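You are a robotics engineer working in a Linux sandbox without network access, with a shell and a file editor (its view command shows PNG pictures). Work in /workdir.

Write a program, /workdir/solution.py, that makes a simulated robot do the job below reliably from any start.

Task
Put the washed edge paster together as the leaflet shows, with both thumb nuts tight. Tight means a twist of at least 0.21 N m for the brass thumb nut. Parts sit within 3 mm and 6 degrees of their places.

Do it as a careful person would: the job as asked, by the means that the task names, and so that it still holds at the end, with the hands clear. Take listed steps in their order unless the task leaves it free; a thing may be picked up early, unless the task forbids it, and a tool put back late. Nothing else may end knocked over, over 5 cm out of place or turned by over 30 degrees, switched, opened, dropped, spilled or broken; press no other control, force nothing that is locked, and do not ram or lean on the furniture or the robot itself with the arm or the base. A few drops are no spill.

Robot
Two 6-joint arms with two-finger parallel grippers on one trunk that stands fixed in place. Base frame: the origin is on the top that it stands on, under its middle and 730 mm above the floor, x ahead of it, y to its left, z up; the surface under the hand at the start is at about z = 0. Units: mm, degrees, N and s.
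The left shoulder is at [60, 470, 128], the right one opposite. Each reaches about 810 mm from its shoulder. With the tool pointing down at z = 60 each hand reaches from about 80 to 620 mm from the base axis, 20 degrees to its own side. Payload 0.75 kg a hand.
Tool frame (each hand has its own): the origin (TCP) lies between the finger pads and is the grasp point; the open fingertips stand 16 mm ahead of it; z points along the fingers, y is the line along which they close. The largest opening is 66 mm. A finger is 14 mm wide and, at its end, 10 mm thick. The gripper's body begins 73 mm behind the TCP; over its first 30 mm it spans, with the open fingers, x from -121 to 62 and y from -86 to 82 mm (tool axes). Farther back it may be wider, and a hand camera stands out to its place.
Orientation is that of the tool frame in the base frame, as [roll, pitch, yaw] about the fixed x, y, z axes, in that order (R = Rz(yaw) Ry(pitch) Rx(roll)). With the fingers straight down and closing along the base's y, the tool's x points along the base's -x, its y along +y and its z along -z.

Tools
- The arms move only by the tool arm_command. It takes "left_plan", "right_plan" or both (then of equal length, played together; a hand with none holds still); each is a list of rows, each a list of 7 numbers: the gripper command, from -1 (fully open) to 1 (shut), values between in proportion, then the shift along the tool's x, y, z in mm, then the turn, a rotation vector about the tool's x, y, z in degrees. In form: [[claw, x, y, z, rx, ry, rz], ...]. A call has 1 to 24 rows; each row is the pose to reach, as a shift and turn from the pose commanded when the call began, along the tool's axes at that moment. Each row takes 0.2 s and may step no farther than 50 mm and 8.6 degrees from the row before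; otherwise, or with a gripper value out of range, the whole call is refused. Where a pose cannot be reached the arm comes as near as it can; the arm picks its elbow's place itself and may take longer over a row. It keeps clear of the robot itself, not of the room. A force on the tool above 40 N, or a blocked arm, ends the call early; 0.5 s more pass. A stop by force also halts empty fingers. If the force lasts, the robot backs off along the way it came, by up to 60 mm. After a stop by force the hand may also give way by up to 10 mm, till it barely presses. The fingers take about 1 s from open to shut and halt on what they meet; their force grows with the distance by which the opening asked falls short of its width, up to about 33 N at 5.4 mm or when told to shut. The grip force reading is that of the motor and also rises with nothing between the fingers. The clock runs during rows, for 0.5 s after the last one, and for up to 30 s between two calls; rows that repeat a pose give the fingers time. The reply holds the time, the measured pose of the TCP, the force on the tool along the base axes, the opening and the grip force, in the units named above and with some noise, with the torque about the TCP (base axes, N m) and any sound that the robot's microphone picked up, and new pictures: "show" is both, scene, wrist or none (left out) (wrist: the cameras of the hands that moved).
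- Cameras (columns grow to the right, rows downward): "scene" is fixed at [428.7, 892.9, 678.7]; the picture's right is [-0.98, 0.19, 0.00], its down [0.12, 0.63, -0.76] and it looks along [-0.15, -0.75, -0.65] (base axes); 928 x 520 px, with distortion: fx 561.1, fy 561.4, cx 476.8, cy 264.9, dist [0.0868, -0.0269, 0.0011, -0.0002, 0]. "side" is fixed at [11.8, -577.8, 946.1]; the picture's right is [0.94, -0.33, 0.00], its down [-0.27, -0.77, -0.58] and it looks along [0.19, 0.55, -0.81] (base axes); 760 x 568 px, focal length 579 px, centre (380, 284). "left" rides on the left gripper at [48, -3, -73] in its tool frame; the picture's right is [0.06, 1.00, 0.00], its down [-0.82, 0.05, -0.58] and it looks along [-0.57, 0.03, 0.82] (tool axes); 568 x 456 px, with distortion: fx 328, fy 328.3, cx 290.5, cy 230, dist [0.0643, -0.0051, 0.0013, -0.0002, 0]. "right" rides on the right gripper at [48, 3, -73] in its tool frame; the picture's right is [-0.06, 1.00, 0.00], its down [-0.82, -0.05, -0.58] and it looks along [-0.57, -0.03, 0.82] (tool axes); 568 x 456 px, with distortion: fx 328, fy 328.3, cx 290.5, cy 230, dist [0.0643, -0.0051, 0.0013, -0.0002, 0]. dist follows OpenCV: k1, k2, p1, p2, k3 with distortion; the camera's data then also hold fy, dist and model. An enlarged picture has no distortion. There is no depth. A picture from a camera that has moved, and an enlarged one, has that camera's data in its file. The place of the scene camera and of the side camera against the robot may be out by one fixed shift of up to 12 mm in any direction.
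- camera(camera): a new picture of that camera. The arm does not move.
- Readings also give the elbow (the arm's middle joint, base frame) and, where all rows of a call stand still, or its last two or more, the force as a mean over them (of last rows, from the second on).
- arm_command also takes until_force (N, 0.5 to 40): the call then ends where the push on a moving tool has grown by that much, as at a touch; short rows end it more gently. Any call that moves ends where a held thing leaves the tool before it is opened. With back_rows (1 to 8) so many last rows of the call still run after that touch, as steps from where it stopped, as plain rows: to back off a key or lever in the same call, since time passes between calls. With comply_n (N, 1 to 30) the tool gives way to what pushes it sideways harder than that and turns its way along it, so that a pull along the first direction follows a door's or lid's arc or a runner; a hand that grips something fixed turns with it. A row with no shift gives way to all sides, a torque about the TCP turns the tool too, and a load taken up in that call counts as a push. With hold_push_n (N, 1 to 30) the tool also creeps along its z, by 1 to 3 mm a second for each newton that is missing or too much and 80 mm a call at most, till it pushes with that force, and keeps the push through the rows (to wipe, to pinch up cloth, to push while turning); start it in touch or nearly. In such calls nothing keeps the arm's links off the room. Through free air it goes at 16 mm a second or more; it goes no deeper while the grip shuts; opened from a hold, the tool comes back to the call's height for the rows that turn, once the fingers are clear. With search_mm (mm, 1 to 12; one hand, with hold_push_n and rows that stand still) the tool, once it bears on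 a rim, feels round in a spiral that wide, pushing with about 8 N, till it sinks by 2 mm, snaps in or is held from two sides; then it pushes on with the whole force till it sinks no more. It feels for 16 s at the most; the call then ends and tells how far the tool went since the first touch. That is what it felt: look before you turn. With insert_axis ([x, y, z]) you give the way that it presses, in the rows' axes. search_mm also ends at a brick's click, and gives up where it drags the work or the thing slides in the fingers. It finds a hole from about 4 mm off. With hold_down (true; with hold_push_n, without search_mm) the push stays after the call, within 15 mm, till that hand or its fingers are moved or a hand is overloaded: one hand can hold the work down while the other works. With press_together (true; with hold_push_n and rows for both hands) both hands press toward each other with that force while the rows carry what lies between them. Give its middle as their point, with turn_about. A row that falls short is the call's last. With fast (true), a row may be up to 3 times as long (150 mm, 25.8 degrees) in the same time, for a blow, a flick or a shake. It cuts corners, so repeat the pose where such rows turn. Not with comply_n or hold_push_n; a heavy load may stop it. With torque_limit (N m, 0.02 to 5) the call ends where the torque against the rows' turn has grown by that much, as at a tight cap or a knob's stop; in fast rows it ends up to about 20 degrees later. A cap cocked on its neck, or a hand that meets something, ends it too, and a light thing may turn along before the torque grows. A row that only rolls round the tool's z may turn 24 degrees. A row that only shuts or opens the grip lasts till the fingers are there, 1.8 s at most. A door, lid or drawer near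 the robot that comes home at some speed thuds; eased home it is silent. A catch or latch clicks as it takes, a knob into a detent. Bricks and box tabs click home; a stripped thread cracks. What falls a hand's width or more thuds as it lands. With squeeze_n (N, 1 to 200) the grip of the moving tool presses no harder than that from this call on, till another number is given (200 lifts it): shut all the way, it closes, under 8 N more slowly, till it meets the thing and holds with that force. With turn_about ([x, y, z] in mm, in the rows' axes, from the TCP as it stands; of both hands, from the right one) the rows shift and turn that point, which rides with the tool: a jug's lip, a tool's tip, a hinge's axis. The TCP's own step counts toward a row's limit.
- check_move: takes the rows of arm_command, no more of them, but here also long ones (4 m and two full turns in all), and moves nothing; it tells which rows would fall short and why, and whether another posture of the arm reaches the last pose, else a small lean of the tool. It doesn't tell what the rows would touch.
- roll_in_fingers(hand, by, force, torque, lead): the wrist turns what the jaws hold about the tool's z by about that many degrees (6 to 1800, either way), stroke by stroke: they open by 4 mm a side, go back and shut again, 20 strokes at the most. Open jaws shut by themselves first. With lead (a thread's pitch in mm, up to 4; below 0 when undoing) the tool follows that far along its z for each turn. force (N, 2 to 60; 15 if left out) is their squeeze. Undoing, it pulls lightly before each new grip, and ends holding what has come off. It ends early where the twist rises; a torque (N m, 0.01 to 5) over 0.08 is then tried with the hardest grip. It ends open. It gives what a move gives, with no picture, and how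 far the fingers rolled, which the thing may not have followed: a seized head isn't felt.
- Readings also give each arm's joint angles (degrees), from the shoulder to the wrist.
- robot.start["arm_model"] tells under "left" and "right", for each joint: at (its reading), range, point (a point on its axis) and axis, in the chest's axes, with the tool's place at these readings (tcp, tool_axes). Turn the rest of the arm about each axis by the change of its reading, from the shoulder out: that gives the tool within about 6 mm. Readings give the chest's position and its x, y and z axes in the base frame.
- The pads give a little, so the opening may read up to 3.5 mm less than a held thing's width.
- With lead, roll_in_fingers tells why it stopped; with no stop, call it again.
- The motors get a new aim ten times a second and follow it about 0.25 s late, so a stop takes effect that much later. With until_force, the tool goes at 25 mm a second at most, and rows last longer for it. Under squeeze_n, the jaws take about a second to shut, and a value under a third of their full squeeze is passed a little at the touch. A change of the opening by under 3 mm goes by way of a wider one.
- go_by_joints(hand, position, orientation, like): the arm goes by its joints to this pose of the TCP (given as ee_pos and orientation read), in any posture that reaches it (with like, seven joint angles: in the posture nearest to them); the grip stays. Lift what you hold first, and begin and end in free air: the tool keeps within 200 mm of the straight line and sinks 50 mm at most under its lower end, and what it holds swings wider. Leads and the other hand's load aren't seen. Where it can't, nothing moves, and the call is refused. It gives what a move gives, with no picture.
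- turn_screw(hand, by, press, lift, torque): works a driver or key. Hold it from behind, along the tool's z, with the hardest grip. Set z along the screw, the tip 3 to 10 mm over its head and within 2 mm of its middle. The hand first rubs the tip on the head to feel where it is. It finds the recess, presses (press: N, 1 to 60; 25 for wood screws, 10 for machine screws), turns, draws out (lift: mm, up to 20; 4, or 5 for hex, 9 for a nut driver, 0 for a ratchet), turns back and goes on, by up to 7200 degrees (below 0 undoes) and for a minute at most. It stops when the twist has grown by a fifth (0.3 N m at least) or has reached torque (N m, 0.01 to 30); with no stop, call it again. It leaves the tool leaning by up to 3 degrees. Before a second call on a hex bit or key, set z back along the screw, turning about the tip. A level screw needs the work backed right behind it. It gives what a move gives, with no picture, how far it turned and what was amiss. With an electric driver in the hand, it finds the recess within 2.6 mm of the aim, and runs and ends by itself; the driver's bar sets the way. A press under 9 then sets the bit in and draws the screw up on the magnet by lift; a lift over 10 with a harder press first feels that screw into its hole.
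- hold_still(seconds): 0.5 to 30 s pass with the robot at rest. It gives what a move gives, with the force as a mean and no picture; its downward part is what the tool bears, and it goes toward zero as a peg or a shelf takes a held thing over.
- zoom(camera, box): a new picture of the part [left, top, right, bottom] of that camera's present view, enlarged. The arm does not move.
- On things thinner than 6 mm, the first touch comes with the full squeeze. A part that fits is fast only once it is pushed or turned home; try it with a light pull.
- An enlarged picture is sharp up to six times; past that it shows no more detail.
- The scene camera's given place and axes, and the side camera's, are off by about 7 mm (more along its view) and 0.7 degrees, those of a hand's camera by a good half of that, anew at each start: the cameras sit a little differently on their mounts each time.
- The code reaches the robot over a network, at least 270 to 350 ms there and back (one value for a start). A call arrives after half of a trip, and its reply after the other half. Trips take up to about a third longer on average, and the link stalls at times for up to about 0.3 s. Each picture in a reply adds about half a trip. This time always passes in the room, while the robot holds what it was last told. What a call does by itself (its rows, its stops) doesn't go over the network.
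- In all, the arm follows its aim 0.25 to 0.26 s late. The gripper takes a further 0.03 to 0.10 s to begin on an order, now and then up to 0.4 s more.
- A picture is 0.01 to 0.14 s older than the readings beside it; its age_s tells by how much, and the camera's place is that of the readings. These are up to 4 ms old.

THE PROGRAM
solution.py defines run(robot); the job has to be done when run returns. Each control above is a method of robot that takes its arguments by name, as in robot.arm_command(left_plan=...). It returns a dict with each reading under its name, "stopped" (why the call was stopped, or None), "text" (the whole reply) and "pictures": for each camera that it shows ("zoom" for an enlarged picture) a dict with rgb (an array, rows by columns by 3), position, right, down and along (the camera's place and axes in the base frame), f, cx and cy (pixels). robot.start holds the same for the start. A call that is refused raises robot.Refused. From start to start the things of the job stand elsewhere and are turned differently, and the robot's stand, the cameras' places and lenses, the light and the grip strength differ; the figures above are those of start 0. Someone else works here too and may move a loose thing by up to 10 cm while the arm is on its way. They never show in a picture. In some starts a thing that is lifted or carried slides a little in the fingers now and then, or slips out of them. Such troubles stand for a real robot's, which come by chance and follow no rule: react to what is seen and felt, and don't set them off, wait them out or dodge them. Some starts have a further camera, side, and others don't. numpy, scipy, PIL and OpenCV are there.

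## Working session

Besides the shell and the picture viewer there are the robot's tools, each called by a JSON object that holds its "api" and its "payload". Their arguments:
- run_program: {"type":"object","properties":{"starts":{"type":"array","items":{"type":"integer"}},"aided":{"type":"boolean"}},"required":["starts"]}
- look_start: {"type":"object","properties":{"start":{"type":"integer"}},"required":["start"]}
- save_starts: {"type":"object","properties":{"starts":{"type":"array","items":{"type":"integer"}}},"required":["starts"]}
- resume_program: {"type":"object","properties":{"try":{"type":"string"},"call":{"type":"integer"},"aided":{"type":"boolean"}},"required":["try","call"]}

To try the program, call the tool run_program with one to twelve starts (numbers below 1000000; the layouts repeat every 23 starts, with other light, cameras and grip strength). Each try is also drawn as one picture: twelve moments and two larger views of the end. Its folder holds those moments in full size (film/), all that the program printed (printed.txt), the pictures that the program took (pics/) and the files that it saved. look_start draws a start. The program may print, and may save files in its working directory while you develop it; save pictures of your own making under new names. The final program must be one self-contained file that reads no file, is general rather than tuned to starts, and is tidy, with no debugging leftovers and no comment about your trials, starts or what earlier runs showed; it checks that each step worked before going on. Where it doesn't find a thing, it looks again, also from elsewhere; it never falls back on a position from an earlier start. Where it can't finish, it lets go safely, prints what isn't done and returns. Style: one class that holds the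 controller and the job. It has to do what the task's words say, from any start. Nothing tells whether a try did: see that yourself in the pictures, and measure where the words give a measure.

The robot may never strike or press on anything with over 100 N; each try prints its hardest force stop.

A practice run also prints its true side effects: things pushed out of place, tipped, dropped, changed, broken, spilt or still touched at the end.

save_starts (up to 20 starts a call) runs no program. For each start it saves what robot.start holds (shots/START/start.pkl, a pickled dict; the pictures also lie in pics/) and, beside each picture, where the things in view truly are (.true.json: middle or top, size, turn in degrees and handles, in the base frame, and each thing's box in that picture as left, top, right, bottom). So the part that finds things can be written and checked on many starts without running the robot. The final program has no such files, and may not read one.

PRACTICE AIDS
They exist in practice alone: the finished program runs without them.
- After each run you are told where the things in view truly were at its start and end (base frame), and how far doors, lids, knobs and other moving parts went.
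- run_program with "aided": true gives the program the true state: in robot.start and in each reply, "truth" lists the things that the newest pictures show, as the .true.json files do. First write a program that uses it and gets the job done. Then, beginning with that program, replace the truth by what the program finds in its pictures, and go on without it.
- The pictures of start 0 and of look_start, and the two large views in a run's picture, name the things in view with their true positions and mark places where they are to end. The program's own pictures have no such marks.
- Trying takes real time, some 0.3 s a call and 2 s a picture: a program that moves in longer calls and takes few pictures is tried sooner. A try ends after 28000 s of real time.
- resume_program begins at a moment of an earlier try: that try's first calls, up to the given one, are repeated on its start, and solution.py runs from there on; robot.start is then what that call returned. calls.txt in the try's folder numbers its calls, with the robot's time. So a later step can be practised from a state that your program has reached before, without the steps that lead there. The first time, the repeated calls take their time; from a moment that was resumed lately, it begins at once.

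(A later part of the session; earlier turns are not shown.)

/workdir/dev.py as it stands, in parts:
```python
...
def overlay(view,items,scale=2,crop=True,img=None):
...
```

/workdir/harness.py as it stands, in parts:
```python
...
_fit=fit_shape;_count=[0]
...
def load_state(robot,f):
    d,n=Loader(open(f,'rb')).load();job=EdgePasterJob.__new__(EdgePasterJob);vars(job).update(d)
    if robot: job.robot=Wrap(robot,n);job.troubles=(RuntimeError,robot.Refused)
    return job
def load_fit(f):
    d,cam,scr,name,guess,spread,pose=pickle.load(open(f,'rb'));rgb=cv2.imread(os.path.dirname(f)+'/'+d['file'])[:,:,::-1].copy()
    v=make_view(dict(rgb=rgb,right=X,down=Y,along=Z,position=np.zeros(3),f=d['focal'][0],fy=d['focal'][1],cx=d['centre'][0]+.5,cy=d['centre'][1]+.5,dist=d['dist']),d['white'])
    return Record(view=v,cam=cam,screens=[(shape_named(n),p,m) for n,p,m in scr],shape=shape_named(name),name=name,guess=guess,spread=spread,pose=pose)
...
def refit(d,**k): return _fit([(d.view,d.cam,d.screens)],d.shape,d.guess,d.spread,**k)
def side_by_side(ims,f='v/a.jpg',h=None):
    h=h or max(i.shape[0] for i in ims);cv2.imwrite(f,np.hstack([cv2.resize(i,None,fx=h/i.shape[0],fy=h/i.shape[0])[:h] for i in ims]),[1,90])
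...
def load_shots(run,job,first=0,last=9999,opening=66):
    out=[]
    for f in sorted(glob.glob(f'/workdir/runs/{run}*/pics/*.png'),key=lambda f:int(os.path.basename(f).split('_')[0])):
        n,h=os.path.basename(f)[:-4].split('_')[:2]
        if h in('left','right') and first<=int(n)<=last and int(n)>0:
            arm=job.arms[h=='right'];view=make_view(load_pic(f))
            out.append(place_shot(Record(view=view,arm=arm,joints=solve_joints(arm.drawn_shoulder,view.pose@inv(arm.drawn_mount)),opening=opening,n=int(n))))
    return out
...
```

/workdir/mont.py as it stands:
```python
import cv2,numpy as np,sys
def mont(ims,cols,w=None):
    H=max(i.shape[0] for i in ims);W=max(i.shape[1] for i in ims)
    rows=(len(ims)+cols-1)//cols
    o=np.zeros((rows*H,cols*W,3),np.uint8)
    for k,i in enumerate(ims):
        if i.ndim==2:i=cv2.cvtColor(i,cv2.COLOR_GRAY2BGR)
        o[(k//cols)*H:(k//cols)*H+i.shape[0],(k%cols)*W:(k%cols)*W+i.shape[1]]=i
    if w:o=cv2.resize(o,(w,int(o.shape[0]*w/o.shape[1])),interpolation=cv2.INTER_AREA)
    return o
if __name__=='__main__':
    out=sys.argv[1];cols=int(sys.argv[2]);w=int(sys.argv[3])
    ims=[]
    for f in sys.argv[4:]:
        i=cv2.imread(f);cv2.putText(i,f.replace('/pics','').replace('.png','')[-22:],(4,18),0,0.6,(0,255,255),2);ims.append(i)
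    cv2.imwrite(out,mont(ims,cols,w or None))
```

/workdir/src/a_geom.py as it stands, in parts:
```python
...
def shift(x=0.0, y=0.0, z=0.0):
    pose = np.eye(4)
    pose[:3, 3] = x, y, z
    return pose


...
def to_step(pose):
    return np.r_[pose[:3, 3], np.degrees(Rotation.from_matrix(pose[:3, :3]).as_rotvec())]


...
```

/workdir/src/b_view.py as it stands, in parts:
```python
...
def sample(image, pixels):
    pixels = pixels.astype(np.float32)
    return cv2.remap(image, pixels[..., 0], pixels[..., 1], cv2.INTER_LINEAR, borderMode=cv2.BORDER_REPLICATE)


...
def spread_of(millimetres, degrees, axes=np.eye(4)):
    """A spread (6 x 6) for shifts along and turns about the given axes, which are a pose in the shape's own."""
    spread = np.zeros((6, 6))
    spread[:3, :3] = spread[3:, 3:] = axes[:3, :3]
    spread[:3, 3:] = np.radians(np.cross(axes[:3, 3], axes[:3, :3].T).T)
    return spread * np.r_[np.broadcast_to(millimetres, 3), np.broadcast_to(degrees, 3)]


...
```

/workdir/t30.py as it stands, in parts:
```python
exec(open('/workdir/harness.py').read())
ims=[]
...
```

```bash
cd /workdir; sed -n 391,770p src/g_job.py
```

```text
            raise RuntimeError(f"the fingers missed the {thing.kind.name}")
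        miss = to_step(inv(tool_at(arm, arm.reading)) @ tool) * (1, 0, 1, 0, 1, 0)
        thing.in_hand, arm.load = from_step(miss) @ inv(grasp), thing

    def pick(self, thing, move):
        arm, kind = move.arm, thing.kind
        thing.pose, thing.grasp = move.take, move.grasp
        tool = thing.pose @ kind.grasps[move.grasp]
        rise = highest_point(kind.shape, thing.pose) + 25 - lowest_point(hand_shape(WIDE_OPEN), tool)
        self.take_turn(arm)
        self.open_wide(arm)
        self.travel(arm, lean_into_reach(arm, raised(tool, rise)))
        if not self.refit_loose(self.look(arm), thing):
            self.forget(thing)
            raise RuntimeError(f"the {kind.name} is not where it was")
        self.grip(arm, thing, approach_opening(kind, move.grasp))
        thing.origin = thing.pose
        self.bring_load(arm, raised(thing.pose, 22), 8.0)
        self.refit_load(self.look(arm), arm)

    def load_miss(self, arm, pose):
        """The step, in base axes, from the pose that the load should have to the one that it has."""
        held = tool_at(arm, arm.reading) @ arm.load.in_hand
        return np.r_[held[:3, 3] - pose[:3, 3], to_step(held @ inv(pose))[3:]]

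    def bring_load(self, arm, pose, pace=6.0, touching=False):
        self.glide(arm, pose @ inv(arm.load.in_hand), pace, touching)
        print(f"    z {pose[2, 3]:.1f} miss", self.load_miss(arm, pose).round(1))

    def let_go(self, arm):
        thing = arm.load
        thing.pose = tool_at(arm, arm.reading) @ thing.in_hand
        self.relax(arm)
        self.set_jaws(arm, release_opening(thing.kind, thing.grasp))
        arm.load = None
        rise = highest_point(thing.kind.shape, thing.pose) + 8 - underside(arm, arm.reading)
        self.glide(arm, raised(tool_at(arm, arm.reading), rise), 6.0)

    def put_down(self, arm, pose):
        thing = arm.load
        self.travel(arm, lean_into_reach(arm, raised(pose, 30) @ inv(thing.in_hand)))
        self.refit_load(self.look(arm), arm)
        for height in (8, 3, -1.5):
            self.bring_load(arm, raised(pose, height))
        self.let_go(arm)
        thing.pose, thing.seat = shift(*(thing.pose - pose)[:2, 3]) @ pose, None

    def load_effects(self, arm):
        return tool_effects(arm.shoulder, arm.reading + arm.zeros, arm.load.in_hand[:3, 3])

    def line_up(self, arm, pose):
        """Hold the load just so far over a pose, and so far aside, that the shoulder alone will bring it there."""
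        effects = self.load_effects(arm)
        arc = effects[:3, 1] / effects[2, 1]
        self.bring_load(arm, shift(*5 * arc) @ pose)
        for tries in range(5):
            miss = self.load_miss(arm, pose)
            print("    lining up", (miss[:3] - arc * miss[2] * (1, 1, 0)).round(1), miss[3:].round(1))
            if np.linalg.norm(miss[:2] - arc[:2] * miss[2]) < 0.45 + 0.05 * tries and 0.8 < miss[2] < 5.5:
                break
            hover = shift(*arc * (miss[2] if 1.5 < miss[2] < 4.5 else 3.5)) @ pose
            self.ease(arm, hover @ inv(arm.load.in_hand), arm.load.in_hand[:3, 3])

    def dip(self, arm, pose, press, sway=0.0):
        """Lower the load toward press mm under a pose, and tell by how much it got under it.

        Only the shoulder presses, so that the load does not skid where it bears. The wrist may sway it from finger to
        finger, since that does not turn it between the pads."""
        effects, goal = self.load_effects(arm), arm.reading - gravity_sag(arm.reading)
        goal[1] += friction_lag(arm.reading)[1] - (self.load_miss(arm, pose)[2] + press) / effects[2, 1]
        aims = np.linspace(arm.aim, goal, 13 if sway else 3)[1:]
        if sway:
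            way = np.linalg.solve(effects[[0, 1, 5], 3:], np.r_[tool_at(arm, arm.reading)[:2, 1], 0])
            phases = np.linspace(0, 4 * np.pi, 13)[1:]
            aims[:, 3:] += np.outer(sway * np.sin(phases), way) + np.outer(np.sin(phases / 2), (0, 0, 1))
        self.send(arm, aims)
        arm.intent, arm.leaning = arm.reading, np.eye(6)[1]
        print(f"    dip {press} {sway} z {pose[2, 3]:.1f}", self.load_miss(arm, pose).round(1))
        return -self.load_miss(arm, pose)[2]

    def enter(self, arm, pose):
        """Try to get the load past the lip on which it would bear in this pose."""
        self.line_up(arm, pose)
        depth = self.dip(arm, pose, 4.5)
        if depth < 3:
            depth = self.dip(arm, pose, 4, 3.5)
        if 1.2 < depth < 3:
            depth = self.dip(arm, pose, 6.5)
        return depth >= 3

    def sink(self, arm, pose):
        """Press the load, which the frame now guides, down to a pose. Tells whether it got there."""
        self.bring_load(arm, raised(pose, -2), 4.0, True)
        for press, sway in ((4, 0), (4, 4), (6, 5), (7, 0)):
            if self.load_miss(arm, pose)[2] < 0:
                break
            self.dip(arm, raised(pose, max(self.load_miss(arm, pose)[2] - 3, 0)), press, sway)
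        return self.load_miss(arm, pose)[2] < 0

    def seat_pose(self, seat, twin, height=None):
        return self.frame.pose @ shift(seat[0], seat[1], seat[2] if height is None else height) @ twin

    def vantage(self, arm, tool):
        """A posture level with this pose of the tool, and near it, from which edges of the frame show both ways."""
        options, obstacles = [], self.obstacles(arm.load)
        for offset in ((0, 0), (40, 0), (40, 40), (40, -40), (80, 0), (80, 50), (80, -50), (0, 60), (0, -60)):
            joints = lean_into_reach(arm, shift(*tool[:2, :2] @ offset) @ tool)
            if joints is None or (options and path_gap(arm, [joints], obstacles) < 20):
                continue
            there = tool_at(arm, joints)
            screens = self.screens(self.frame, arm.load) + [
                (arm.load.kind.shape, there @ arm.load.in_hand, 0.7), (finger_shape(round(arm.opening)), there, 1.0)]
            back = inv(there @ arm.mount)
            edges = visible_edges(arm.lens, FRAME.shape, back @ self.frame.pose,
                                  [(shape, back @ pose, margin) for shape, pose, margin in screens])
            options.append((np.abs(FRAME.shape.edge.along[edges.index[edges.outer], :2]).sum(axis=0).min(), joints))
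            if options[-1][0] > 35:
                break
        print("  vantage", [round(option[0]) for option in options])
        return max(options, key=lambda option: option[0], default=(0, None))[1]

    def insert(self, arm, seat, twin, entry):
        """Carry the load over its seat, see that the frame is still there, and set the load in."""
        thing = arm.load
        above = functools.partial(self.seat_pose, seat, twin)
        high = max(entry + 24, 132 - lowest_point(thing.kind.shape, twin))
        self.travel(arm, self.vantage(arm, above(high) @ inv(thing.in_hand)))
        shot = self.look(arm)
        self.refit_load(shot, arm)
        self.refit_frame(shot)
        if np.linalg.norm(self.load_miss(arm, above(high))[:2]) > 4:
            self.bring_load(arm, above(high), 20.0)
        for offsets in TRIALS:
            self.bring_load(arm, above(entry + 13), 12.0)
            shot = self.look(arm)
            self.refit_load(shot, arm)
            self.refit_frame(shot)
            for offset in offsets:
                aside = shift(*shot.tool[:2, :2] @ offset)
                if self.enter(arm, aside @ above(entry)):
                    if self.sink(arm, above(seat[2] + 1.5)):
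                        self.let_go(arm)
                        thing.pose, thing.seat, thing.twin, thing.arm = above(), seat, twin, arm
                        return
                    break
            self.relax(arm)
        self.frame_in_doubt = True
        raise RuntimeError(f"the {thing.kind.name} does not go in")

    def measure_seated(self, thing, arm, spread):
        """Fit a part that has been set into the frame: from above it and, if that shows too little, from aside."""
        self.take_turn(arm)
        self.rise(arm)
        self.open_wide(arm)
        for attempt in range(3):
            if attempt:
                postures = looking_postures(arm, [thing.pose[:3, 3]], (200, 250), (20, 35))[0]
                change = np.abs(postures - arm.reading).max(axis=1)
                self.travel(arm, first_free(arm, postures[np.argsort(np.abs(change - 80))], self.obstacles()))
            shot = self.look(arm)
            self.refit_frame(shot)
            fit = self.refit(shot, thing, spread, 3.5 * spread)
            print(f"  seated {thing.kind.name}: {fit.support:.2f} of {fit.count}",
                  to_step(inv(thing.pose) @ fit.pose).round(1))
            if fit.support > 0.4 and fit.count > 40:
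                return fit.pose
        self.forget(thing)
        raise RuntimeError(f"the {thing.kind.name} is not in its place")

    def check_seated(self, thing, entry):
        """See that a part sits in its place. If it does not, take it up and set it in again."""
        arm, kind = thing.arm, thing.kind
        thing.pose = self.measure_seated(thing, arm, spread_of((1, 1, 1.5), (1.5, 1.5, 1.5)))
        off = to_step(inv(self.seat_pose(thing.seat, thing.twin)) @ thing.pose)
        if np.linalg.norm(off[:3]) < 2.4 and np.linalg.norm(off[3:]) < 4.5:
            thing.pose, thing.done = self.seat_pose(thing.seat, thing.twin), True
            return
        print(f"The {kind.name} does not sit right.")
        tool = thing.pose @ kind.grasps[thing.grasp]
        self.set_jaws(arm, release_opening(kind, thing.grasp) + 3)
        self.travel(arm, lean_into_reach(arm, raised(tool, 128 - lowest_point(hand_shape(WIDE_OPEN), tool))))
        self.grip(arm, thing, release_opening(kind, thing.grasp) + 3)
        self.bring_load(arm, raised(thing.pose, entry + 15 - thing.seat[2]))
        self.insert(arm, thing.seat, thing.twin, entry)

    # ------------------------------------------------------------ the nuts

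    def roll(self, arm, degrees, step, **limit):
        """Turn the wrist alone, by at most 24 steps. Gives the twist that then opposes tightening."""
        count = min(int(abs(degrees) / step) + 1, 24)
        degrees = float(np.clip(degrees, -count * step, count * step))
        rows = [[arm.claw, 0, 0, 0, 0, 0, degrees * (k + 1) / count] for k in range(count)]
        reply = self.note(self.robot.arm_command(**{arm.hand + "_plan": rows}, show="none", **limit))
        arm.aim, arm.intent = arm.aim + degrees * np.eye(6)[5], arm.reading
        if reply["stopped"]:
            print("    ", reply["stopped"])
            self.resume(arm, reply)
        return Record(stopped=reply["stopped"],
                      twist=-tool_at(arm, arm.reading)[:3, 2] @ reply[arm.hand + "_wrist_torque"])

    def nut_grip(self, nut, foot):
        return self.frame.pose @ shift(nut.seat[0], nut.seat[1], foot + 6.5 + FINGERTIP) @ DOWN

    def plan_strokes(self, nut):
        """The arm that best reaches a nut from above, and the widest span through which its wrist can turn there."""
        options = []
        for arm in self.arms:
            tool = self.nut_grip(nut, nut.seat[2])
            postures = [lean_into_reach(arm, tool @ turn(Z, half), 9.0) for half in (0, 180)]
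            for joints in [joints for joints in postures if joints is not None][:1]:
                spans = [[]]
                for wrist in range(-160, 161, 10):
                    pose = tool_at(arm, np.r_[joints[:5], wrist])
                    if gap_to(self.obstacles(nut), hand_shape(NUT_OPENING), pose, 10.0) > 6:
                        spans[-1].append(wrist)
                    else:
                        spans.append([])
                span = max(spans, key=len)
                if len(span) > 8:
                    cost = strain(arm, np.r_[joints[:5], 0]) + 20 / len(span) + 500 * (1 + pose[2, 2])
                    options.append(Record(arm=arm, cost=cost, first=span[0], last=span[-1],
                                          start=np.r_[joints[:5], span[0]]))
        if not options:
            raise RuntimeError("no hand can turn the thumb nut")
        return cheapest(options)

    def centre_on_nut(self, arm, nut, foot, heights):
        """Bring the open fingers round the nut, by way of these heights over it, without turning the wrist."""
        for height in heights:
            tool, now = raised(self.nut_grip(nut, foot), height), tool_at(arm, arm.reading)
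            tool = tool @ turn(Z, yaw_of(inv(tool) @ now))
            miss = (now - tool)[:3, 3]
            print("    at the nut", miss.round(1))
            if np.linalg.norm(miss) > 5:
                self.glide(arm, tool, 6.0)
            elif np.linalg.norm(miss[:2]) > 1.0 or abs(miss[2]) > 1.5:
                self.ease(arm, tool)

    def pull_tight(self, arm, idle, last):
        """Turn on in small steps. Gives the highest twist, beyond that of the idle wrist, that the nut has taken."""
        twists = []
        while arm.aim[5] < last + 3 and len(twists) < 24:
            twists.append(self.roll(arm, 2.5, 24).twist - idle)
            if min(twists[-2:]) > 1.4 * TIGHT or twists[-1] > 2 * TIGHT or (len(twists) > 5 and max(twists) < 0.08):
                break
        print("    twists", np.round(twists, 2))
        return max(twists, default=0.0)

    def screw_down(self, nut):
        """Run a nut down its stud, stroke by stroke, until it is tight, and see that it sits on the keeper plate."""
        strokes = self.plan_strokes(nut)
        arm, foot = strokes.arm, nut.pose[2, 3]
        self.take_turn(arm)
        self.open_wide(arm)
        self.travel(arm, lean_into_reach(arm, raised(tool_at(arm, strokes.start), 30)))
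        self.refit_frame(self.look(arm))
        self.set_jaws(arm, NUT_OPENING)
        self.centre_on_nut(arm, nut, foot, (12, 5, 1))
        idle, turned, twists = [0.05], 0.0, [0.0]
        while max(twists) < 1.4 * TIGHT and sum(twist > 1.15 * TIGHT for twist in twists) < 2 and turned < 8 * 360:
            self.roll(arm, strokes.first - arm.aim[5], 23)
            self.centre_on_nut(arm, nut, foot, (0, 0))
            self.set_jaws(arm, 0)
            if not self.holds(arm, nut):
                break
            start, felt = arm.reading[5], Record(stopped=None)
            while arm.aim[5] < strokes.last - 1 and not felt.stopped:
                felt = self.roll(arm, strokes.last - arm.aim[5], 20 if foot > KEEPER_TOP + 2.5 else 8, torque_limit=0.14)
                print(f"    wrist {arm.reading[5]:.0f} twist {felt.twist:.2f} foot {foot:.1f}")
                if not felt.stopped and felt.twist < 0.15:
                    idle.append(felt.twist)
            if felt.stopped:
                twists.append(self.pull_tight(arm, np.median(idle), strokes.last))
            turned += max(arm.reading[5] - start, 120)
            foot = max(foot - THREAD_PITCH * (arm.reading[5] - start) / 360, KEEPER_TOP)
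            self.relax(arm)
            self.set_jaws(arm, NUT_OPENING)
        self.set_jaws(arm, NUT_OPENING)
        self.glide(arm, raised(tool_at(arm, arm.reading), 20), 6.0)
        nut.pose = self.seat_pose(nut.seat, nut.twin, foot)
        foot = self.measure_seated(nut, arm, spread_of((0.3, 0.3, 1.5), 0.5))[2, 3] - self.frame.pose[2, 3]
        nut.pose = self.seat_pose(nut.seat, nut.twin, np.clip(foot, KEEPER_TOP, nut.seat[2]))
        if max(twists) < 1.15 * TIGHT or foot > KEEPER_TOP + 2.5:
            raise RuntimeError("the thumb nut is not tight yet")
        nut.tight = True

    # ------------------------------------------------------------ the job

    def recover(self):
        """After any trouble: both hands empty and above the things, and the frame's place known."""
        for arm in self.arms:
            thing = arm.load
            if thing:
                self.relax(arm)
                if not self.holds(arm, thing):
                    self.drop_load(arm)
            elif arm.claw == 1:
                self.set_jaws(arm, arm.opening + 10)
            self.rise(arm)
        if self.frame_in_doubt:
            self.find_moved_frame()
            self.frame_in_doubt = False
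        for arm in self.arms:
            if arm.load:
                self.put_down(arm, arm.load.origin)

    def drop_load(self, arm):
        thing, arm.load = arm.load, None
        thing.pose = tool_at(arm, arm.reading) @ thing.in_hand
        self.forget(thing)

    def advance(self, kind, seats, entry):
        """Do the next thing that a step of the leaflet needs. Tells whether the step is complete."""
        for thing in self.known(kind):
            if thing.seat and not thing.done:
                self.check_seated(thing, entry)
                return False
            if thing.seat and kind is NUT and not thing.tight:
                self.screw_down(thing)
                return False
        seats = [seat for seat in seats if all(thing.seat != seat for thing in self.known(kind))]
        if not seats:
            return True
        if all(thing.seat for thing in self.known(kind)):
            self.search(kind)
        things = [thing for thing in self.known(kind) if not thing.seat]
        if not things:
            raise RuntimeError(f"the {kind.name} was not found")
        thing, seat, move = self.plan_move(things, seats, entry)
        twin = inv(self.frame.pose @ shift(*seat)) @ move.leave
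        self.pick(thing, move)
        if move.target.seat:
            self.insert(move.arm, seat, twin, entry)
        else:
            self.put_down(move.arm, move.leave)
        return False

    def persist(self, action, tries):
        """Repeat an action until it says that it is complete, recovering from troubles in between."""
        troubled = False
        for _ in range(tries):
            try:
                if troubled:
                    self.recover()
                troubled = False
                if action():
                    return True
            except self.troubles as trouble:
                print(f"Trouble: {trouble}.")
                troubled = True
        return False

    def withdraw(self):
        self.recover()
        for arm in self.arms:
            self.open_wide(arm)
            self.park(arm)
        return True

    def run(self):
        steps = list(STEPS)
        if self.persist(self.survey, 2):
            while steps and self.persist(functools.partial(self.advance, *steps[0]), 8 + 8 * len(steps[0][1])):
                steps.pop(0)
        self.persist(self.withdraw, 3)
        if steps:
            print("Not done:", ", ".join(kind.name for kind, _, _ in steps))
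        else:
            print("The edge paster is put together, and both thumb nuts are tight.")


def run(robot):
    EdgePasterJob(robot).run()
```

```bash
cd /workdir; ls runs; sed -n 1,75p runs/031_start46/log.txt; cat t13.py | head -50; cat sv.py; cat t22.py
```

```text
003_start8
004_start8
005_start1
006_start1
006_start22
006_start7
007_start1
007_start22
007_start7
008_start1
009_start1
010_start1
011_start1
012_start1
012_start7
013_start1
014_start1
015_start1
016_start1
017_start1
018_start1
019_start1
020_start1
021_start1
022_start1
023_start1
024_start23
024_start25
024_start26
024_start27
024_start31
024_start33
024_start36
024_start37
025_start47
025_start48
025_start51
026_start47
027_start47
028_start47
029_start47
030_start47
031_start46
031_start48
031_start51
031_start57
[1][2]frame: [np.float32(0.74), np.float32(0.32)]
left fingers: 0.98
[3]left calibration: 0.81 [-3.1  0.9  3.2 -0.1 -1.6  0.3]
[4]left calibration: 0.75 [-0.1  0.7  1.5  0.7 -0.1 -0.3]
[5]left calibration: 0.79 [-0.1  0.3  0.5  0.1  0.1  0. ]
[6]left calibration: 0.74 [-1.   0.3  0.8  0.2 -0.1 -0.2]
[7]left calibration: 0.85 [-0.2  0.4  0.1  0.  -0.1 -0.1]
[8]left calibration: 0.88 [-0.2 -0.   0.1 -0.1 -0.1 -0. ]
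left errors 1.5 [333.24 102.75] 171.3420168669175
right fingers: 0.98
[9]right calibration: 0.75 [ 9.8  2.9  4.1  0.2 -2.8 -2.2]
[10]right calibration: 0.72 [ 1.5 -6.   5.3 -1.1 -0.2 -0. ]
[11]right calibration: 0.92 [ 0.8 -0.1  0.9 -0.1 -0.1  0. ]
[12]right calibration: 0.70 [ 0.2  1.  -0.4 -0.1 -0.1  0.1]
[13]right calibration: 0.70 [ 0.3 -0.3  0.1 -0.1 -0.1  0. ]
[14]right calibration: 0.83 [-0.6 -0.5 -0.4  0.  -0.2  0.1]
right errors 2.1 [331.51 100.35] 171.0933355802048
  leaflet: 0.98@[577.  50.   0.]
  cradle: 0.61@[ 306. -255.   -0.]
  feed table: 0.91@[378. 274.   0.]
  wiper: 0.59@[402. 522.   1.] 0.46@[403. 522.  75.] 0.28@[376. 492.  40.]
  steel roller: 0.81@[ 271. -249.   34.]
  blue bearing: 0.77@[453. 336.   0.] 0.73@[152. 158.   0.]
  blue bearing: 0.73@[152. 158.   0.]
  thumb nut: 0.93@[ 393. -124.    0.] 0.80@[ 398. -129.    6.] 0.76@[ 400. -130.   13.]
  thumb nut: 0.75@[ 317. -430.   -1.] 0.58@[ 317. -430.   17.] 0.53@[ 322. -424.    5.]
  brass bearing: 0.69@[ 69. 140.  -0.]
  brass bearing: 0.70@[ 87. 197.  -0.]
  trough: 0.91@[243. 436.  -0.] 0.35@[437. -41.   0.] 0.25@[195. -69.   0.]
  rubber roller: 0.80@[ 427. -124.   14.] 0.48@[ 679. -188.   11.] 0.38@[202. -50.  16.]
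  keeper plate: 0.84@[198. -53.   0.] 0.77@[ 456. -300.   -1.] 0.19@[ 518. -149.    0.]
  keeper plate: 0.77@[ 456. -300.   -1.] 0.37@[420. -61.  -0.] 0.19@[ 518. -149.    0.]
== call 58 t=144.3 trough
trough: left hand, cost 0.6, to the frame
[15]  trough: 0.98 of 290 [ 3.1  0.7  0.4  0.1  0.4 -0.1]
  at the part [-1.  -0.1 -0.3 -0.  -0.1  0. ]
  closed to 53.9 on 55
    z 22.4 miss [-0.6  0.2  0.2 -0.   0.1  0.3]
[16][17]  held trough: 0.96 of 217 [-0.3 -0.1  0.  -0.2  0.2  0. ] 53.9
  vantage [0, 18, 41]
[18][19]  held trough: 0.91 of 213 [ 0.  -0.1 -0.  -0.4  0.1 -0. ] 53.9
[20][21]  frame: 0.73 of 327 [-0.1  0.6  0.1 -0.  -0.   0. ]
    z 132.1 miss [-1.5  0.5  0.8 -0.2 -0.1  0.1]
    z 35.1 miss [-0.2  0.8 -1.3  0.3  0.2 -0.2]
[22][23]  held trough: 0.97 of 213 [-0.   0.1 -0.1  0.1  0.1 -0. ] 53.9
[24][25]  frame: 0.84 of 387 [-0.1 -0.   0.5 -0.1 -0.1 -0. ]
    z 27.5 miss [-0.5  1.2  0.1 -0.2  0.1 -0.1]
    lining up [-0.5  1.2  5.1] [-0.2  0.1 -0.1]
    lining up [-0.3  1.4  2.8] [ 0.1  0.2 -0. ]
    lining up [1.  0.2 2.6] [-0.1 -0.2  0. ]
    lining up [-1.1  0.1  2.4] [ 0.   0.1 -0.3]
    lining up [-0.5 -1.   1.8] [-0.2 -0.1  0.1]
    dip 4.5 0.0 z 22.5 [-0.2  0.9 -3.   0.7 -0.  -0.1]
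    z 14.0 miss [-0.4  0.1  0.7  0.   0.  -0.2]
== call 85 t=219.6 trough
[26][27]  frame: 0.88 of 400 [ 0.4 -0.4  0.  -0.   0.   0. ]
[28][29]  seated trough: 1.00 of 228 [-0.6 -0.1  1.9  0.1  0.1 -0.2]
== call 88 t=223.9 trough
== call 88 t=223.9 brass bearing
brass bearing: left hand, cost 0.6, to the frame
[30]  brass bearing: 0.81 of 400 [ 0.7 -1.  -0.6 -0.   0.1  0.3]
  at the part [ 0.7 -0.2 -0.5  0.1  0.2  0.1]
  closed to 25.6 on 26
    z 21.2 miss [-0.3  1.  -1.1  0.3  0.1 -0.1]
[31][32]  held brass bearing: 0.74 of 400 [-1.1 -0.  -0.4  0.1  0.5 -0.1] 25.6
  vantage [40]
[33][34]  held brass bearing: 0.80 of 400 [ 0.2 -0.  -0.3 -0.2 -0.2  0.1] 25.6
[35][36]  frame: 0.88 of 400 [ 0.1  0.3  0.4 -0.  -0.  -0. ]
    z 106.5 miss [ 0.3  1.  -0.3  0.2  0.1 -0. ]
[37][38]  held brass bearing: 0.79 of 400 [ 0.1  0.  -0.2  0.1 -0.1  0. ] 25.6
[39][40]  frame: 0.81 of 400 [ 0.   0.1  0.4 -0.  -0.  -0. ]
    z 98.4 miss [ 0.7  0.7 -0.4 -0.   0.1 -0.1]
    lining up [0.7 0.7 4.6] [-0.   0.1 -0.1]
    lining up [0.7 0.3 2.7] [-0.   0.1 -0.1]
    lining up [0.5 0.4 2.4] [ 0.   0.2 -0.1]
exec(open('/workdir/dev.py').read())
NAMES={'trough':TROUGH,'brass bearing':BRASS_BEARING,'blue bearing':BLUE_BEARING,'steel':STEEL_ROLLER,'rubber':RUBBER_ROLLER,'keeper':KEEPER,'thumb':NUT,'feed':FEED_TABLE,'wiper':WIPER,'frame':FRAME,'cradle':CRADLE,'leaflet':LEAFLET}
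def thing_of(t):
    for n,k in NAMES.items():
        if n in t['name']:
            R=turn(Z,t['yaw'])
            if k is STEEL_ROLLER and t['centre'][2]<24:R=R@turn(Y,-3.2)
            if k is WIPER and t['centre'][2]<30:R=R@WIPER.rests[1]
            P=shift(*t['centre'])@R@shift(*-k.shape.middle)
            if k in(FRAME,CRADLE,LEAFLET):P[2,3]=0
            if k is WIPER:P[2,3]-=lowest_point(k.shape,P)
            return make_thing(k,P)
def truth_things(s):
    out=[]
    for f in glob.glob(f'/workdir/shots/{s}/pics/*.true.json'):
        for t in json.load(open(f))['things']:
            th=thing_of(t)
            if th and not any(o.kind is th.kind and np.linalg.norm(o.pose[:3,3]-th.pose[:3,3])<5 for o in out):out.append(th)
    return out
if __name__=='__main__':
  import io,contextlib
  for s in map(int,sys.argv[1:]):
    st=pickle.load(open(f'shots/{s}/start.pkl','rb'));job=EdgePasterJob(Record(start=st,Refused=KeyError));job.things=truth_things(s)
    if not job.known(LEAFLET):job.things.append(make_thing(LEAFLET,shift(620,0,0)@turn(Z,-90)))
    job.frame=job.known(FRAME)[0];line=[];t0=time.time()
    for kind,seats,entry in STEPS:
        seats=list(seats)
        for k in range(6):
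            c=[t for t in job.known(kind) if t.seat is None]
            if not c or not seats:break
            try:
                with contextlib.redirect_stdout(io.StringIO()): th,seat,m=job.plan_move(c,seats,entry)
            except RuntimeError: line.append(kind.name[:5]+' FAIL');break
            tilt=lambda P:int(np.degrees(np.arccos(min(1,-(P@kind.grasps[m.grasp])[2,2]))))
            line.append(kind.name[:3]+f' {"" if m.target.seat else "R"}{m.arm.hand[0]}{m.cost:.0f}/{tilt(m.take)}')
            th.pose=m.leave
            if m.target.seat:
                th.seat=seat;seats.remove(seat)
                if kind is NUT:
                    try:k=job.plan_strokes(th);line[-1]+=f'[{k.arm.hand[0]}{k.last-k.first} e{k.start[2]:.0f}]'
                    except RuntimeError:line[-1]+='[FAIL]'
    print(s,f'{time.time()-t0:.0f}s',', '.join(line),flush=True)
exec(open('/workdir/t13.py').read().split("if __name__")[0])
def load_survey(f):
    lay,raw,arms=pickle.load(open(f,'rb'));arms={a['hand']:Record(**a) for a in arms};shots=[]
    for hand,j,readings,p in raw:
        p=dict(p);p['rgb']=cv2.imdecode(p['rgb'],1);arm=arms[hand];tool=tool_at(arm,j)
        shots.append(Record(view=make_view(p),arm=arm,joints=j,tool=tool,camera=tool@arm.mount,fingers=(finger_shape(66),tool,1.0)))
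    return lay,shots,list(arms.values())
def pose_err(kind,a,b):
    best=None
    for t in kind.twins:
        s=to_step(inv(a@t)@b);d=np.linalg.norm(carry(a@t,kind.centre)-carry(b,kind.centre));r=np.linalg.norm(s[3:])
        if best is None or r<best[1]:best=(d,r)
    return best
import re
def truth_of_start(lay,extra={3:(600,0),4:(561,8)}):
    return truth_things(lay)
exec(open('/workdir/t13.py').read().split("if __name__")[0])
def draw(s):
    im=np.full((760,1300,3),235,np.uint8)
    for t in truth_things(s):
        for p in t.kind.shape.solids:
            c=carry(t.pose,p.corners);px=np.c_[650-c[:,1],680-c[:,0]]
            col={'green':(60,160,60),'blue':(200,80,0),'red':(0,0,220),'gold':(0,190,230),'wood':(90,140,190),'steel':(130,130,130),'white':(255,255,255)}.get(p.colour,(200,200,200))
            h=cv2.convexHull(px.round().astype(np.int32));cv2.fillConvexPoly(im,h,col);cv2.polylines(im,[h],True,(0,0,0),1)
    for y in(470,-470):cv2.circle(im,(650-y,620),112,(0,0,0),1)
    cv2.putText(im,str(s),(20,50),0,2,(0,0,0),3);cv2.imwrite(f'v/top{s}.png',im)
for s in map(int,sys.argv[1:]):draw(s)
```

View /workdir/start0/pics/000_scene.png

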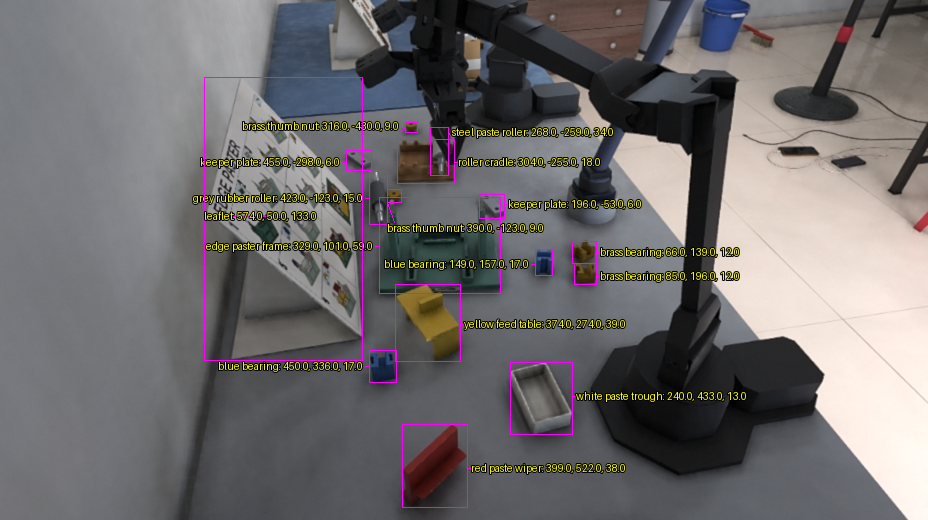

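```bash
cd /workdir; export OMP_NUM_THREADS=1 OPENBLAS_NUM_THREADS=1
cat > t31.py <<'E'
exec(open('/workdir/harness.py').read())
import re
POW=[0.0]
_es=edge_strength
def edge_strength(view,edges,reach):
    a,w=_es(view,edges,reach)
    line = edges.pixel[:, None, :] + np.arange(-reach, reach + 1)[None, :, None] * edges.normal[:,None,:]
    light=np.exp(POW[0]*sample(view.tone,line)[...,0])
    return (a,light),w
def find_peaks(al, weight, count=6):
    across,light=al;lin=across*light
    before, here, after = lin[:, :-2], lin[:, 1:-1], lin[:, 2:];h=across[:,1:-1]
    good = np.where((here > before) & (here >= after), weight[:, 1:-1] * h ** 2 / (h ** 2 + 0.02 ** 2), 0)
    place = np.arange(here.shape[1]) - here.shape[1] // 2 + 0.5 * (after - before) / np.maximum(2 * here - before - after, 1e-6) * (good > 0)
    best = np.argsort(-good, axis=1)[:, :count]
    return np.take_along_axis(place, best, 1), np.take_along_axis(good, best, 1)
if __name__=='__main__':
  res={}
  for run in sys.argv[1:]:
    L=open(f'runs/{run}/log.txt').read().split('\n')
    for i,l in enumerate(L):
        m=re.match(r'\[(\d+)\]\[(\d+)\]  seated ([a-z ]+):',l);f=re.match(r'\[(\d+)\]\[(\d+)\]  frame:',L[i-1])
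        if not(m and f):continue
        F=load_fit(f'runs/{run}/f/fit{int(f[1]):03d}.pkl');P=load_fit(f'runs/{run}/f/fit{int(m[1]):03d}.pkl');row=[]
        for p in (0,1,1.6):
            POW[0]=p;ff=refit(F);g=ff.pose@inv(F.pose)@P.guess
            pf=_fit([(P.view,P.cam,P.screens)],P.shape,g,P.spread);e=to_step(inv(F.pose)@P.guess@inv(g)@pf.pose@inv(P.guess)@F.pose)
            d=inv(ff.pose)[:3,:3]@(pf.pose-g)[:3,3]
            row+=[*d,ff.pose[2,3],ff.support,pf.support]
        res.setdefault(m[3],[]).append(row)
  for k,v in res.items():
    v=np.array(v);print(k,len(v))
    for j in range(3):print('   mean',v[:,6*j:6*j+6].mean(0),'sd',v[:,6*j:6*j+4].std(0),'maxz',np.abs(v[:,6*j+2]).max().round(1))
E
time python3 t31.py 031_start46 031_start48 031_start51 031_start57 025_start48 025_start51
```

```text
trough 19
   mean [ 1.02 -0.46  3.09  0.05  0.78  0.98] sd [0.38 0.39 0.61 0.14] maxz 3.6
   mean [ 0.41 -0.44  0.51  0.21  0.78  1.  ] sd [0.29 0.38 0.47 0.13] maxz 0.9
   mean [ 0.13 -0.44 -0.57  0.28  0.78  1.  ] sd [0.25 0.38 0.36 0.13] maxz 1.4
brass bearing 6
   mean [ 0.24 -0.01 -0.63  0.35  0.78  0.68] sd [0.31 0.33 1.02 0.13] maxz 2.4
   mean [ 0.21 -0.17 -1.14  0.43  0.79  0.69] sd [0.47 0.34 0.61 0.09] maxz 1.8
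   mean [ 0.22 -0.18 -1.13  0.46  0.79  0.7 ] sd [0.53 0.3  0.53 0.07] maxz 1.9
steel roller 3
   mean [ 0.19 -0.15  1.78  0.26  0.82  0.86] sd [0.39 0.33 0.44 0.09] maxz 2.1
   mean [-0.1  -0.08  0.39  0.42  0.83  0.87] sd [0.49 0.4  0.34 0.08] maxz 0.8
   mean [-0.46 -0.04 -0.76  0.48  0.82  0.87] sd [0.26 0.42 0.8  0.09] maxz 1.8
blue bearing 6
   mean [ 0.26 -0.18  0.49  0.4   0.78  0.77] sd [0.35 0.3  0.71 0.21] maxz 1.8
   mean [ 0.23 -0.2  -0.11  0.49  0.79  0.8 ] sd [0.42 0.22 0.33 0.15] maxz 0.5
   mean [ 0.2  -0.21 -0.34  0.49  0.78  0.8 ] sd [0.45 0.24 0.21 0.14] maxz 0.6
rubber roller 4
   mean [ 0.55 -0.28  1.6   0.28  0.82  0.85] sd [0.63 0.39 0.38 0.1 ] maxz 1.9
   mean [ 0.33 -0.25  0.77  0.38  0.82  0.85] sd [0.52 0.31 0.18 0.14] maxz 0.9
   mean [ 0.26 -0.24  0.43  0.41  0.82  0.86] sd [0.51 0.26 0.22 0.15] maxz 0.6
keeper plate 7
   mean [ 0.06 -0.1   1.17  0.33  0.82  0.91] sd [0.47 0.88 0.75 0.17] maxz 2.7
   mean [ 0.05 -0.16  0.57  0.43  0.83  0.92] sd [0.46 0.75 0.63 0.17] maxz 1.8
   mean [ 0.05 -0.19  0.29  0.48  0.83  0.92] sd [0.47 0.71 0.58 0.18] maxz 1.4
thumb nut 12
   mean [-0.12 -0.11 -0.46  0.25  0.83  0.71] sd [0.45 0.33 0.79 0.26] maxz 1.4
   mean [-0.08 -0.11 -0.32  0.34  0.84  0.74] sd [0.42 0.33 0.49 0.27] maxz 1.2
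   mean [-0.05 -0.1  -0.2   0.38  0.84  0.74] sd [0.39 0.33 0.44 0.26] maxz 1.2
feed table 3
   mean [0.16 0.04 1.21 0.12 0.8  0.84] sd [0.65 0.42 0.1  0.1 ] maxz 1.3
   mean [0.17 0.02 0.27 0.2  0.8  0.84] sd [0.64 0.46 0.15 0.08] maxz 0.5
   mean [ 0.18 -0.02 -0.19  0.25  0.8   0.84] sd [0.65 0.45 0.19 0.07] maxz 0.4
wiper 3
   mean [-0.15  0.74  1.75  0.04  0.91  0.81] sd [0.27 0.11 0.42 0.08] maxz 2.3
   mean [-0.31  0.53  0.74  0.06  0.93  0.81] sd [0.72 0.05 0.12 0.07] maxz 0.9
   mean [-0.42  0.37  0.24  0.07  0.94  0.81] sd [0.91 0.09 0.31 0.07] maxz 0.5
real	1m12.536s
user	1m11.521s
sys	0m0.725s
```

```bash
cd /workdir; export OMP_NUM_THREADS=1 OPENBLAS_NUM_THREADS=1
cat > t32.py <<'E'
exec(open('/workdir/t31.py').read().split("if __name__")[0])
import collections
out=collections.defaultdict(list)
for run in ['031_start46','031_start48','031_start51','031_start57']:
    f=sorted(glob.glob(f'runs/{run}/f/state*.pkl'),key=lambda f:int(re.findall(r'state(\d+)',f)[0]))[0];job=load_state(None,f);n=int(re.findall(r'state(\d+)',f)[0])
    shots=load_shots(run,job,0,n)
    for arm in job.arms:
        ss=[s for s in shots if s.arm is arm][:7]
        for p in(0,1):
            POW[0]=p
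            fit=_fit([(s.view,arm.drawn_mount,[]) for s in ss],OPEN_TIPS,np.eye(4),spread_of(3.5,0.3,arm.drawn_mount))
            print(run,arm.hand,p,round(fit.support,3),round(fit.score,1),to_step(fit.pose));out[p].append(to_step(fit.pose))
for p in out:print(p,np.mean(out[p],0),np.std(out[p],0))
E
python3 t32.py
```

```text
031_start46 left 0 0.977 115.7 [-2.08 -3.93  1.63  0.03  0.06  0.22]
031_start46 left 1 0.972 114.9 [-2.18 -3.94  2.12  0.04  0.06  0.21]
031_start46 right 0 0.971 115.0 [-2.41 -0.43 -0.91  0.11  0.17 -0.14]
031_start46 right 1 0.967 114.5 [-2.51 -0.43 -0.44  0.11  0.18 -0.14]
031_start48 left 0 0.972 114.4 [0.17 1.83 3.8  0.12 0.21 0.02]
031_start48 left 1 0.969 114.2 [0.06 1.84 4.33 0.12 0.2  0.03]
031_start48 right 0 0.963 111.3 [ 4.42 -2.31 -4.53 -0.12 -0.05  0.32]
031_start48 right 1 0.958 111.5 [ 4.32 -2.32 -4.01 -0.12 -0.02  0.32]
031_start51 left 0 0.97 111.7 [-3.83  2.99  6.41  0.02 -0.35  0.12]
031_start51 left 1 0.966 111.5 [-3.96  2.98  6.98  0.02 -0.32  0.12]
031_start51 right 0 0.639 68.1 [ 7.74 -1.53 -6.4   0.21 -0.04 -0.47]
031_start51 right 1 0.462 53.4 [ 5.03 -3.68  0.36  0.11  0.04  0.04]
031_start57 left 0 0.942 109.6 [-4.35 -1.48 -1.51  0.22 -0.3  -0.14]
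031_start57 left 1 0.94 110.0 [-4.51 -1.5  -0.82  0.21 -0.3  -0.16]
031_start57 right 0 0.977 113.0 [-3.62 -2.62  4.85  0.01 -0.32  0.34]
031_start57 right 1 0.976 113.4 [-3.75 -2.64  5.42 -0.   -0.3   0.32]
0 [-0.5  -0.93  0.42  0.08 -0.08  0.03] [4.1  2.17 4.26 0.11 0.21 0.26]
1 [-0.94 -1.21  1.74  0.06 -0.06  0.09] [3.5  2.36 3.43 0.09 0.21 0.17]
```

```bash
cd /workdir; grep -h "fingers:\|errors" runs/0{24,25,31}*/log.txt | cut -c1-60 | paste - - - - ; head -40 runs/031_start51/log.txt | cut -c1-140
```

```text
left fingers: 0.97	right fingers: 0.99	left fingers: 0.95	right fingers: 0.99
left fingers: 0.96	right fingers: 0.97	left fingers: 0.95	right fingers: 0.97
left fingers: 0.97	right fingers: 0.97	left fingers: 0.97	right fingers: 0.96
left fingers: 0.94	right fingers: 0.97	left fingers: 0.97	right fingers: 0.96
left fingers: 0.98	left errors 1.3 [260.48  16.38] -173.94947794109305	right fingers: 0.97	right errors 2.2 [262.23  16.43] -173.75505760220923
left fingers: 0.98	left errors 2.1 [358.33  37.93] 97.67277590273238	right fingers: 0.97	right errors 2.6 [353.16  33.65] 97.01300668512768
left fingers: 0.98	left errors 1.5 [333.24 102.75] 171.3420168669175	right fingers: 0.98	right errors 2.1 [331.51 100.35] 171.0933355802048
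left fingers: 0.98	left errors 2.1 [358.01  38.42] 97.70461905223561	right fingers: 0.97	right errors 2.6 [352.62  34.2 ] 97.01261921988525
left fingers: 0.97	left errors 1.7 [314.8  -68.13] -90.36748638224651	right fingers: 0.63	right errors 4.1 [312.36 -65.97] -90.59920696709614
left fingers: 0.95	left errors 1.3 [348.43  -0.74] -5.5847629285832205	right fingers: 0.98	right errors 2.7 [348.2    1.73] -5.62619268066449
[1][2]frame: [np.float32(0.85), np.float32(0.4)]
left fingers: 0.97
[3]left calibration: 0.74 [ 7.   6.8 -6.3 -0.1  1.1  0.1]
[4]left calibration: 0.76 [-0.8 -5.7  0.  -0.3  0.5 -0.2]
[5]left calibration: 0.84 [-0.1  0.2 -0.6 -0.  -0.1  0.1]
[6]left calibration: 0.67 [-1.1 -0.2 -0.6 -0.2 -0.  -0. ]
[7]left calibration: 0.78 [-0.1  0.1  0.1 -0.2 -0.  -0.1]
[8]left calibration: 0.76 [-0.7 -0.1  0.2  0.  -0.1  0.2]
left errors 1.7 [314.8  -68.13] -90.36748638224651
right fingers: 0.63
[9]right calibration: 0.80 [ 8.8 13.8 -2.4  3.5 -3.   0.5]
[10]right calibration: 0.73 [-7.1 -1.5 -0.7  0.  -0.1  0.8]
[11]right calibration: 0.74 [ 2.3  0.3 -1.7 -0.5 -0.2 -0.1]
[12]right calibration: 0.70 [ 1.3 -3.5  1.  -0.2 -0.1  0.5]
[13]right calibration: 0.70 [-0.5 -0.2 -0.4 -0.  -0.1  0. ]
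[14]right calibration: 0.76 [ 0.8 -0.2 -0.7 -0.2 -0.1 -0. ]
right errors 4.1 [312.36 -65.97] -90.59920696709614
  leaflet: 0.82@[595.  47.   1.]
  cradle: 0.59@[ 371. -394.    0.]
  feed table: 0.22@[503. 241.  14.] 0.19@[526. 252.  78.] 0.16@[496. 245.  27.]
  wiper: 0.87@[ 111. -140.    0.] 0.16@[563. 582.  -0.] 0.10@[ 332. -490.    0.]
  steel roller: 0.74@[ 336. -389.   34.] 0.31@[532. 689.  16.] 0.10@[463. 667.  16.]
  blue bearing: 0.83@[450. -33.   0.] 0.67@[103. 343.   0.]
  blue bearing: 0.67@[103. 343.   0.]
  thumb nut: 0.88@[ 329. -248.   -1.] 0.74@[ 204. -427.    1.] 0.72@[ 333. -254.    5.]
  thumb nut: 0.74@[ 204. -427.    1.] 0.62@[ 200. -432.    6.] 0.49@[ 198. -436.   13.]
  brass bearing: 0.75@[299.  90.  -0.] 0.63@[332. 154.   0.]
  brass bearing: 0.63@[332. 154.   0.]
  trough: 0.85@[153. 170.   1.] 0.37@[552. 626.   0.] 0.35@[ 201. -282.   -1.]
  rubber roller: 0.65@[ 526. -500.   15.] 0.50@[600. 563.   9.] 0.42@[637. 566.  10.]
  keeper plate: 0.87@[ 217. -280.   -1.] 0.78@[ 493. -416.    1.] 0.53@[520. 584.  -0.]
  keeper plate: 0.78@[ 493. -416.    1.] 0.53@[520. 584.  -0.] 0.42@[660. 560.  -0.]
  feed table: 0.36@[499. 249.  15.] 0.32@[529. 234.  73.] 0.22@[535. 234.  73.]
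  feed table: 0.36@[500. 248.  15.] 0.34@[528. 233.  73.] 0.23@[540. 232.  73.]
== call 101 t=264.6 trough
trough: left hand, cost 1.1, to the frame
[15]  trough: 0.97 of 290 [ 0.7 -2.1  0.3  0.1 -0.   0.1]
  at the part [ 0.1  0.  -0.1 -0.  -0.1  0.1]
  closed to 53.9 on 55
    z 22.9 miss [ 0.1  0.1 -0.8  0.1 -0.  -0.3]
```

```bash
cd /workdir; export OMP_NUM_THREADS=1 OPENBLAS_NUM_THREADS=1
cat > t33.py <<'E'
exec(open('/workdir/t31.py').read().split("if __name__")[0])
POW[0]=1
run='031_start51'
job=load_state(None,f'runs/{run}/f/state101.pkl');shots=load_shots(run,job,0,101);arm=job.arms[1]
ss=[s for s in shots if s.arm is arm][:6];res=[]
for o in itertools.product((0,-7,7),repeat=3):
    t0=time.time()
    fit=_fit([(s.view,arm.drawn_mount,[]) for s in ss],OPEN_TIPS,shift(*o),spread_of(3.5,0.3,arm.drawn_mount))
    print(o,round(fit.support,2),to_step(fit.pose),round(time.time()-t0,2));res.append(fit)
b=max(res,key=lambda f:f.support)
side_by_side([overlay(s.view,[(OPEN_TIPS,inv(arm.drawn_mount)@b.pose,[])],1.5,False) for s in ss[:2]])
E
python3 t33.py
```

```text
(0, 0, 0) 0.47 [ 5.03 -3.67  0.35  0.11  0.03  0.04] 2.27
(0, 0, -7) 0.96 [  9.14   0.36 -10.93  -0.03   0.16   0.03] 1.23
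(0, 0, 7) 0.46 [ 2.9  -5.8   6.28  0.09  0.03 -0.01] 1.6
(0, -7, 0) 0.64 [ 7.73 -1.46 -6.15  0.16  0.01 -0.47] 1.27
(0, -7, -7) 0.96 [  9.14   0.35 -10.94  -0.05   0.16   0.01] 1.56
(0, -7, 7) 0.45 [ 1.78 -6.78  8.99  0.    0.07  0.14] 1.28
(0, 7, 0) 0.61 [ 7.15  2.44 -4.38 -0.24 -0.02  0.65] 1.51
(0, 7, -7) 0.96 [  9.14   0.37 -10.93  -0.     0.15   0.05] 1.05
(0, 7, 7) 0.44 [ 1.8   6.4   9.3  -0.06  0.1   0.11] 0.93
(-7, 0, 0) 0.46 [ 4.14 -4.54  2.8   0.07  0.1   0.05] 0.93
(-7, 0, -7) 0.31 [ 1.78 -5.11 -4.63  0.05  0.14  0.05] 1.45
(-7, 0, 7) 0.46 [ 2.75 -5.86  6.49  0.07  0.08  0.09] 0.99
(-7, -7, 0) 0.47 [ 5.09 -3.71  0.39  0.06  0.06 -0.08] 0.97
(-7, -7, -7) 0.32 [-5.03 -9.34 -5.22  0.03  0.11  0.05] 1.22
(-7, -7, 7) 0.45 [ 1.74 -6.8   9.07 -0.02  0.12  0.17] 1.05
(-7, 7, 0) 0.3 [-7.48  9.94 -5.04 -0.08  0.05 -0.06] 0.96
(-7, 7, -7) 0.31 [-7.45  9.89 -5.6  -0.09  0.05 -0.01] 1.11
(-7, 7, 7) 0.44 [ 1.    6.96 11.22 -0.03  0.18 -0.03] 1.09
(7, 0, 0) 0.96 [  9.14   0.36 -10.92  -0.03   0.13   0.02] 1.2
(7, 0, -7) 0.96 [  9.14   0.36 -10.94  -0.03   0.14   0.02] 1.45
(7, 0, 7) 0.58 [ 6.   -3.52 -0.38  0.22 -0.12 -0.96] 1.35
(7, -7, 0) 0.64 [ 7.81 -1.35 -6.44  0.17  0.01 -0.43] 1.6
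(7, -7, -7) 0.96 [  9.14   0.35 -10.94  -0.05   0.14   0.01] 1.13
(7, -7, 7) 0.46 [ 3.01 -5.79  6.2   0.07 -0.02 -0.15] 1.61
(7, 7, 0) 0.63 [ 7.54  2.04 -5.68 -0.23 -0.02  0.51] 1.18
(7, 7, -7) 0.96 [  9.14   0.37 -10.94  -0.01   0.14   0.04] 1.37
(7, 7, 7) 0.47 [ 5.02 -3.69  0.43  0.18 -0.05  0.03] 1.82
```

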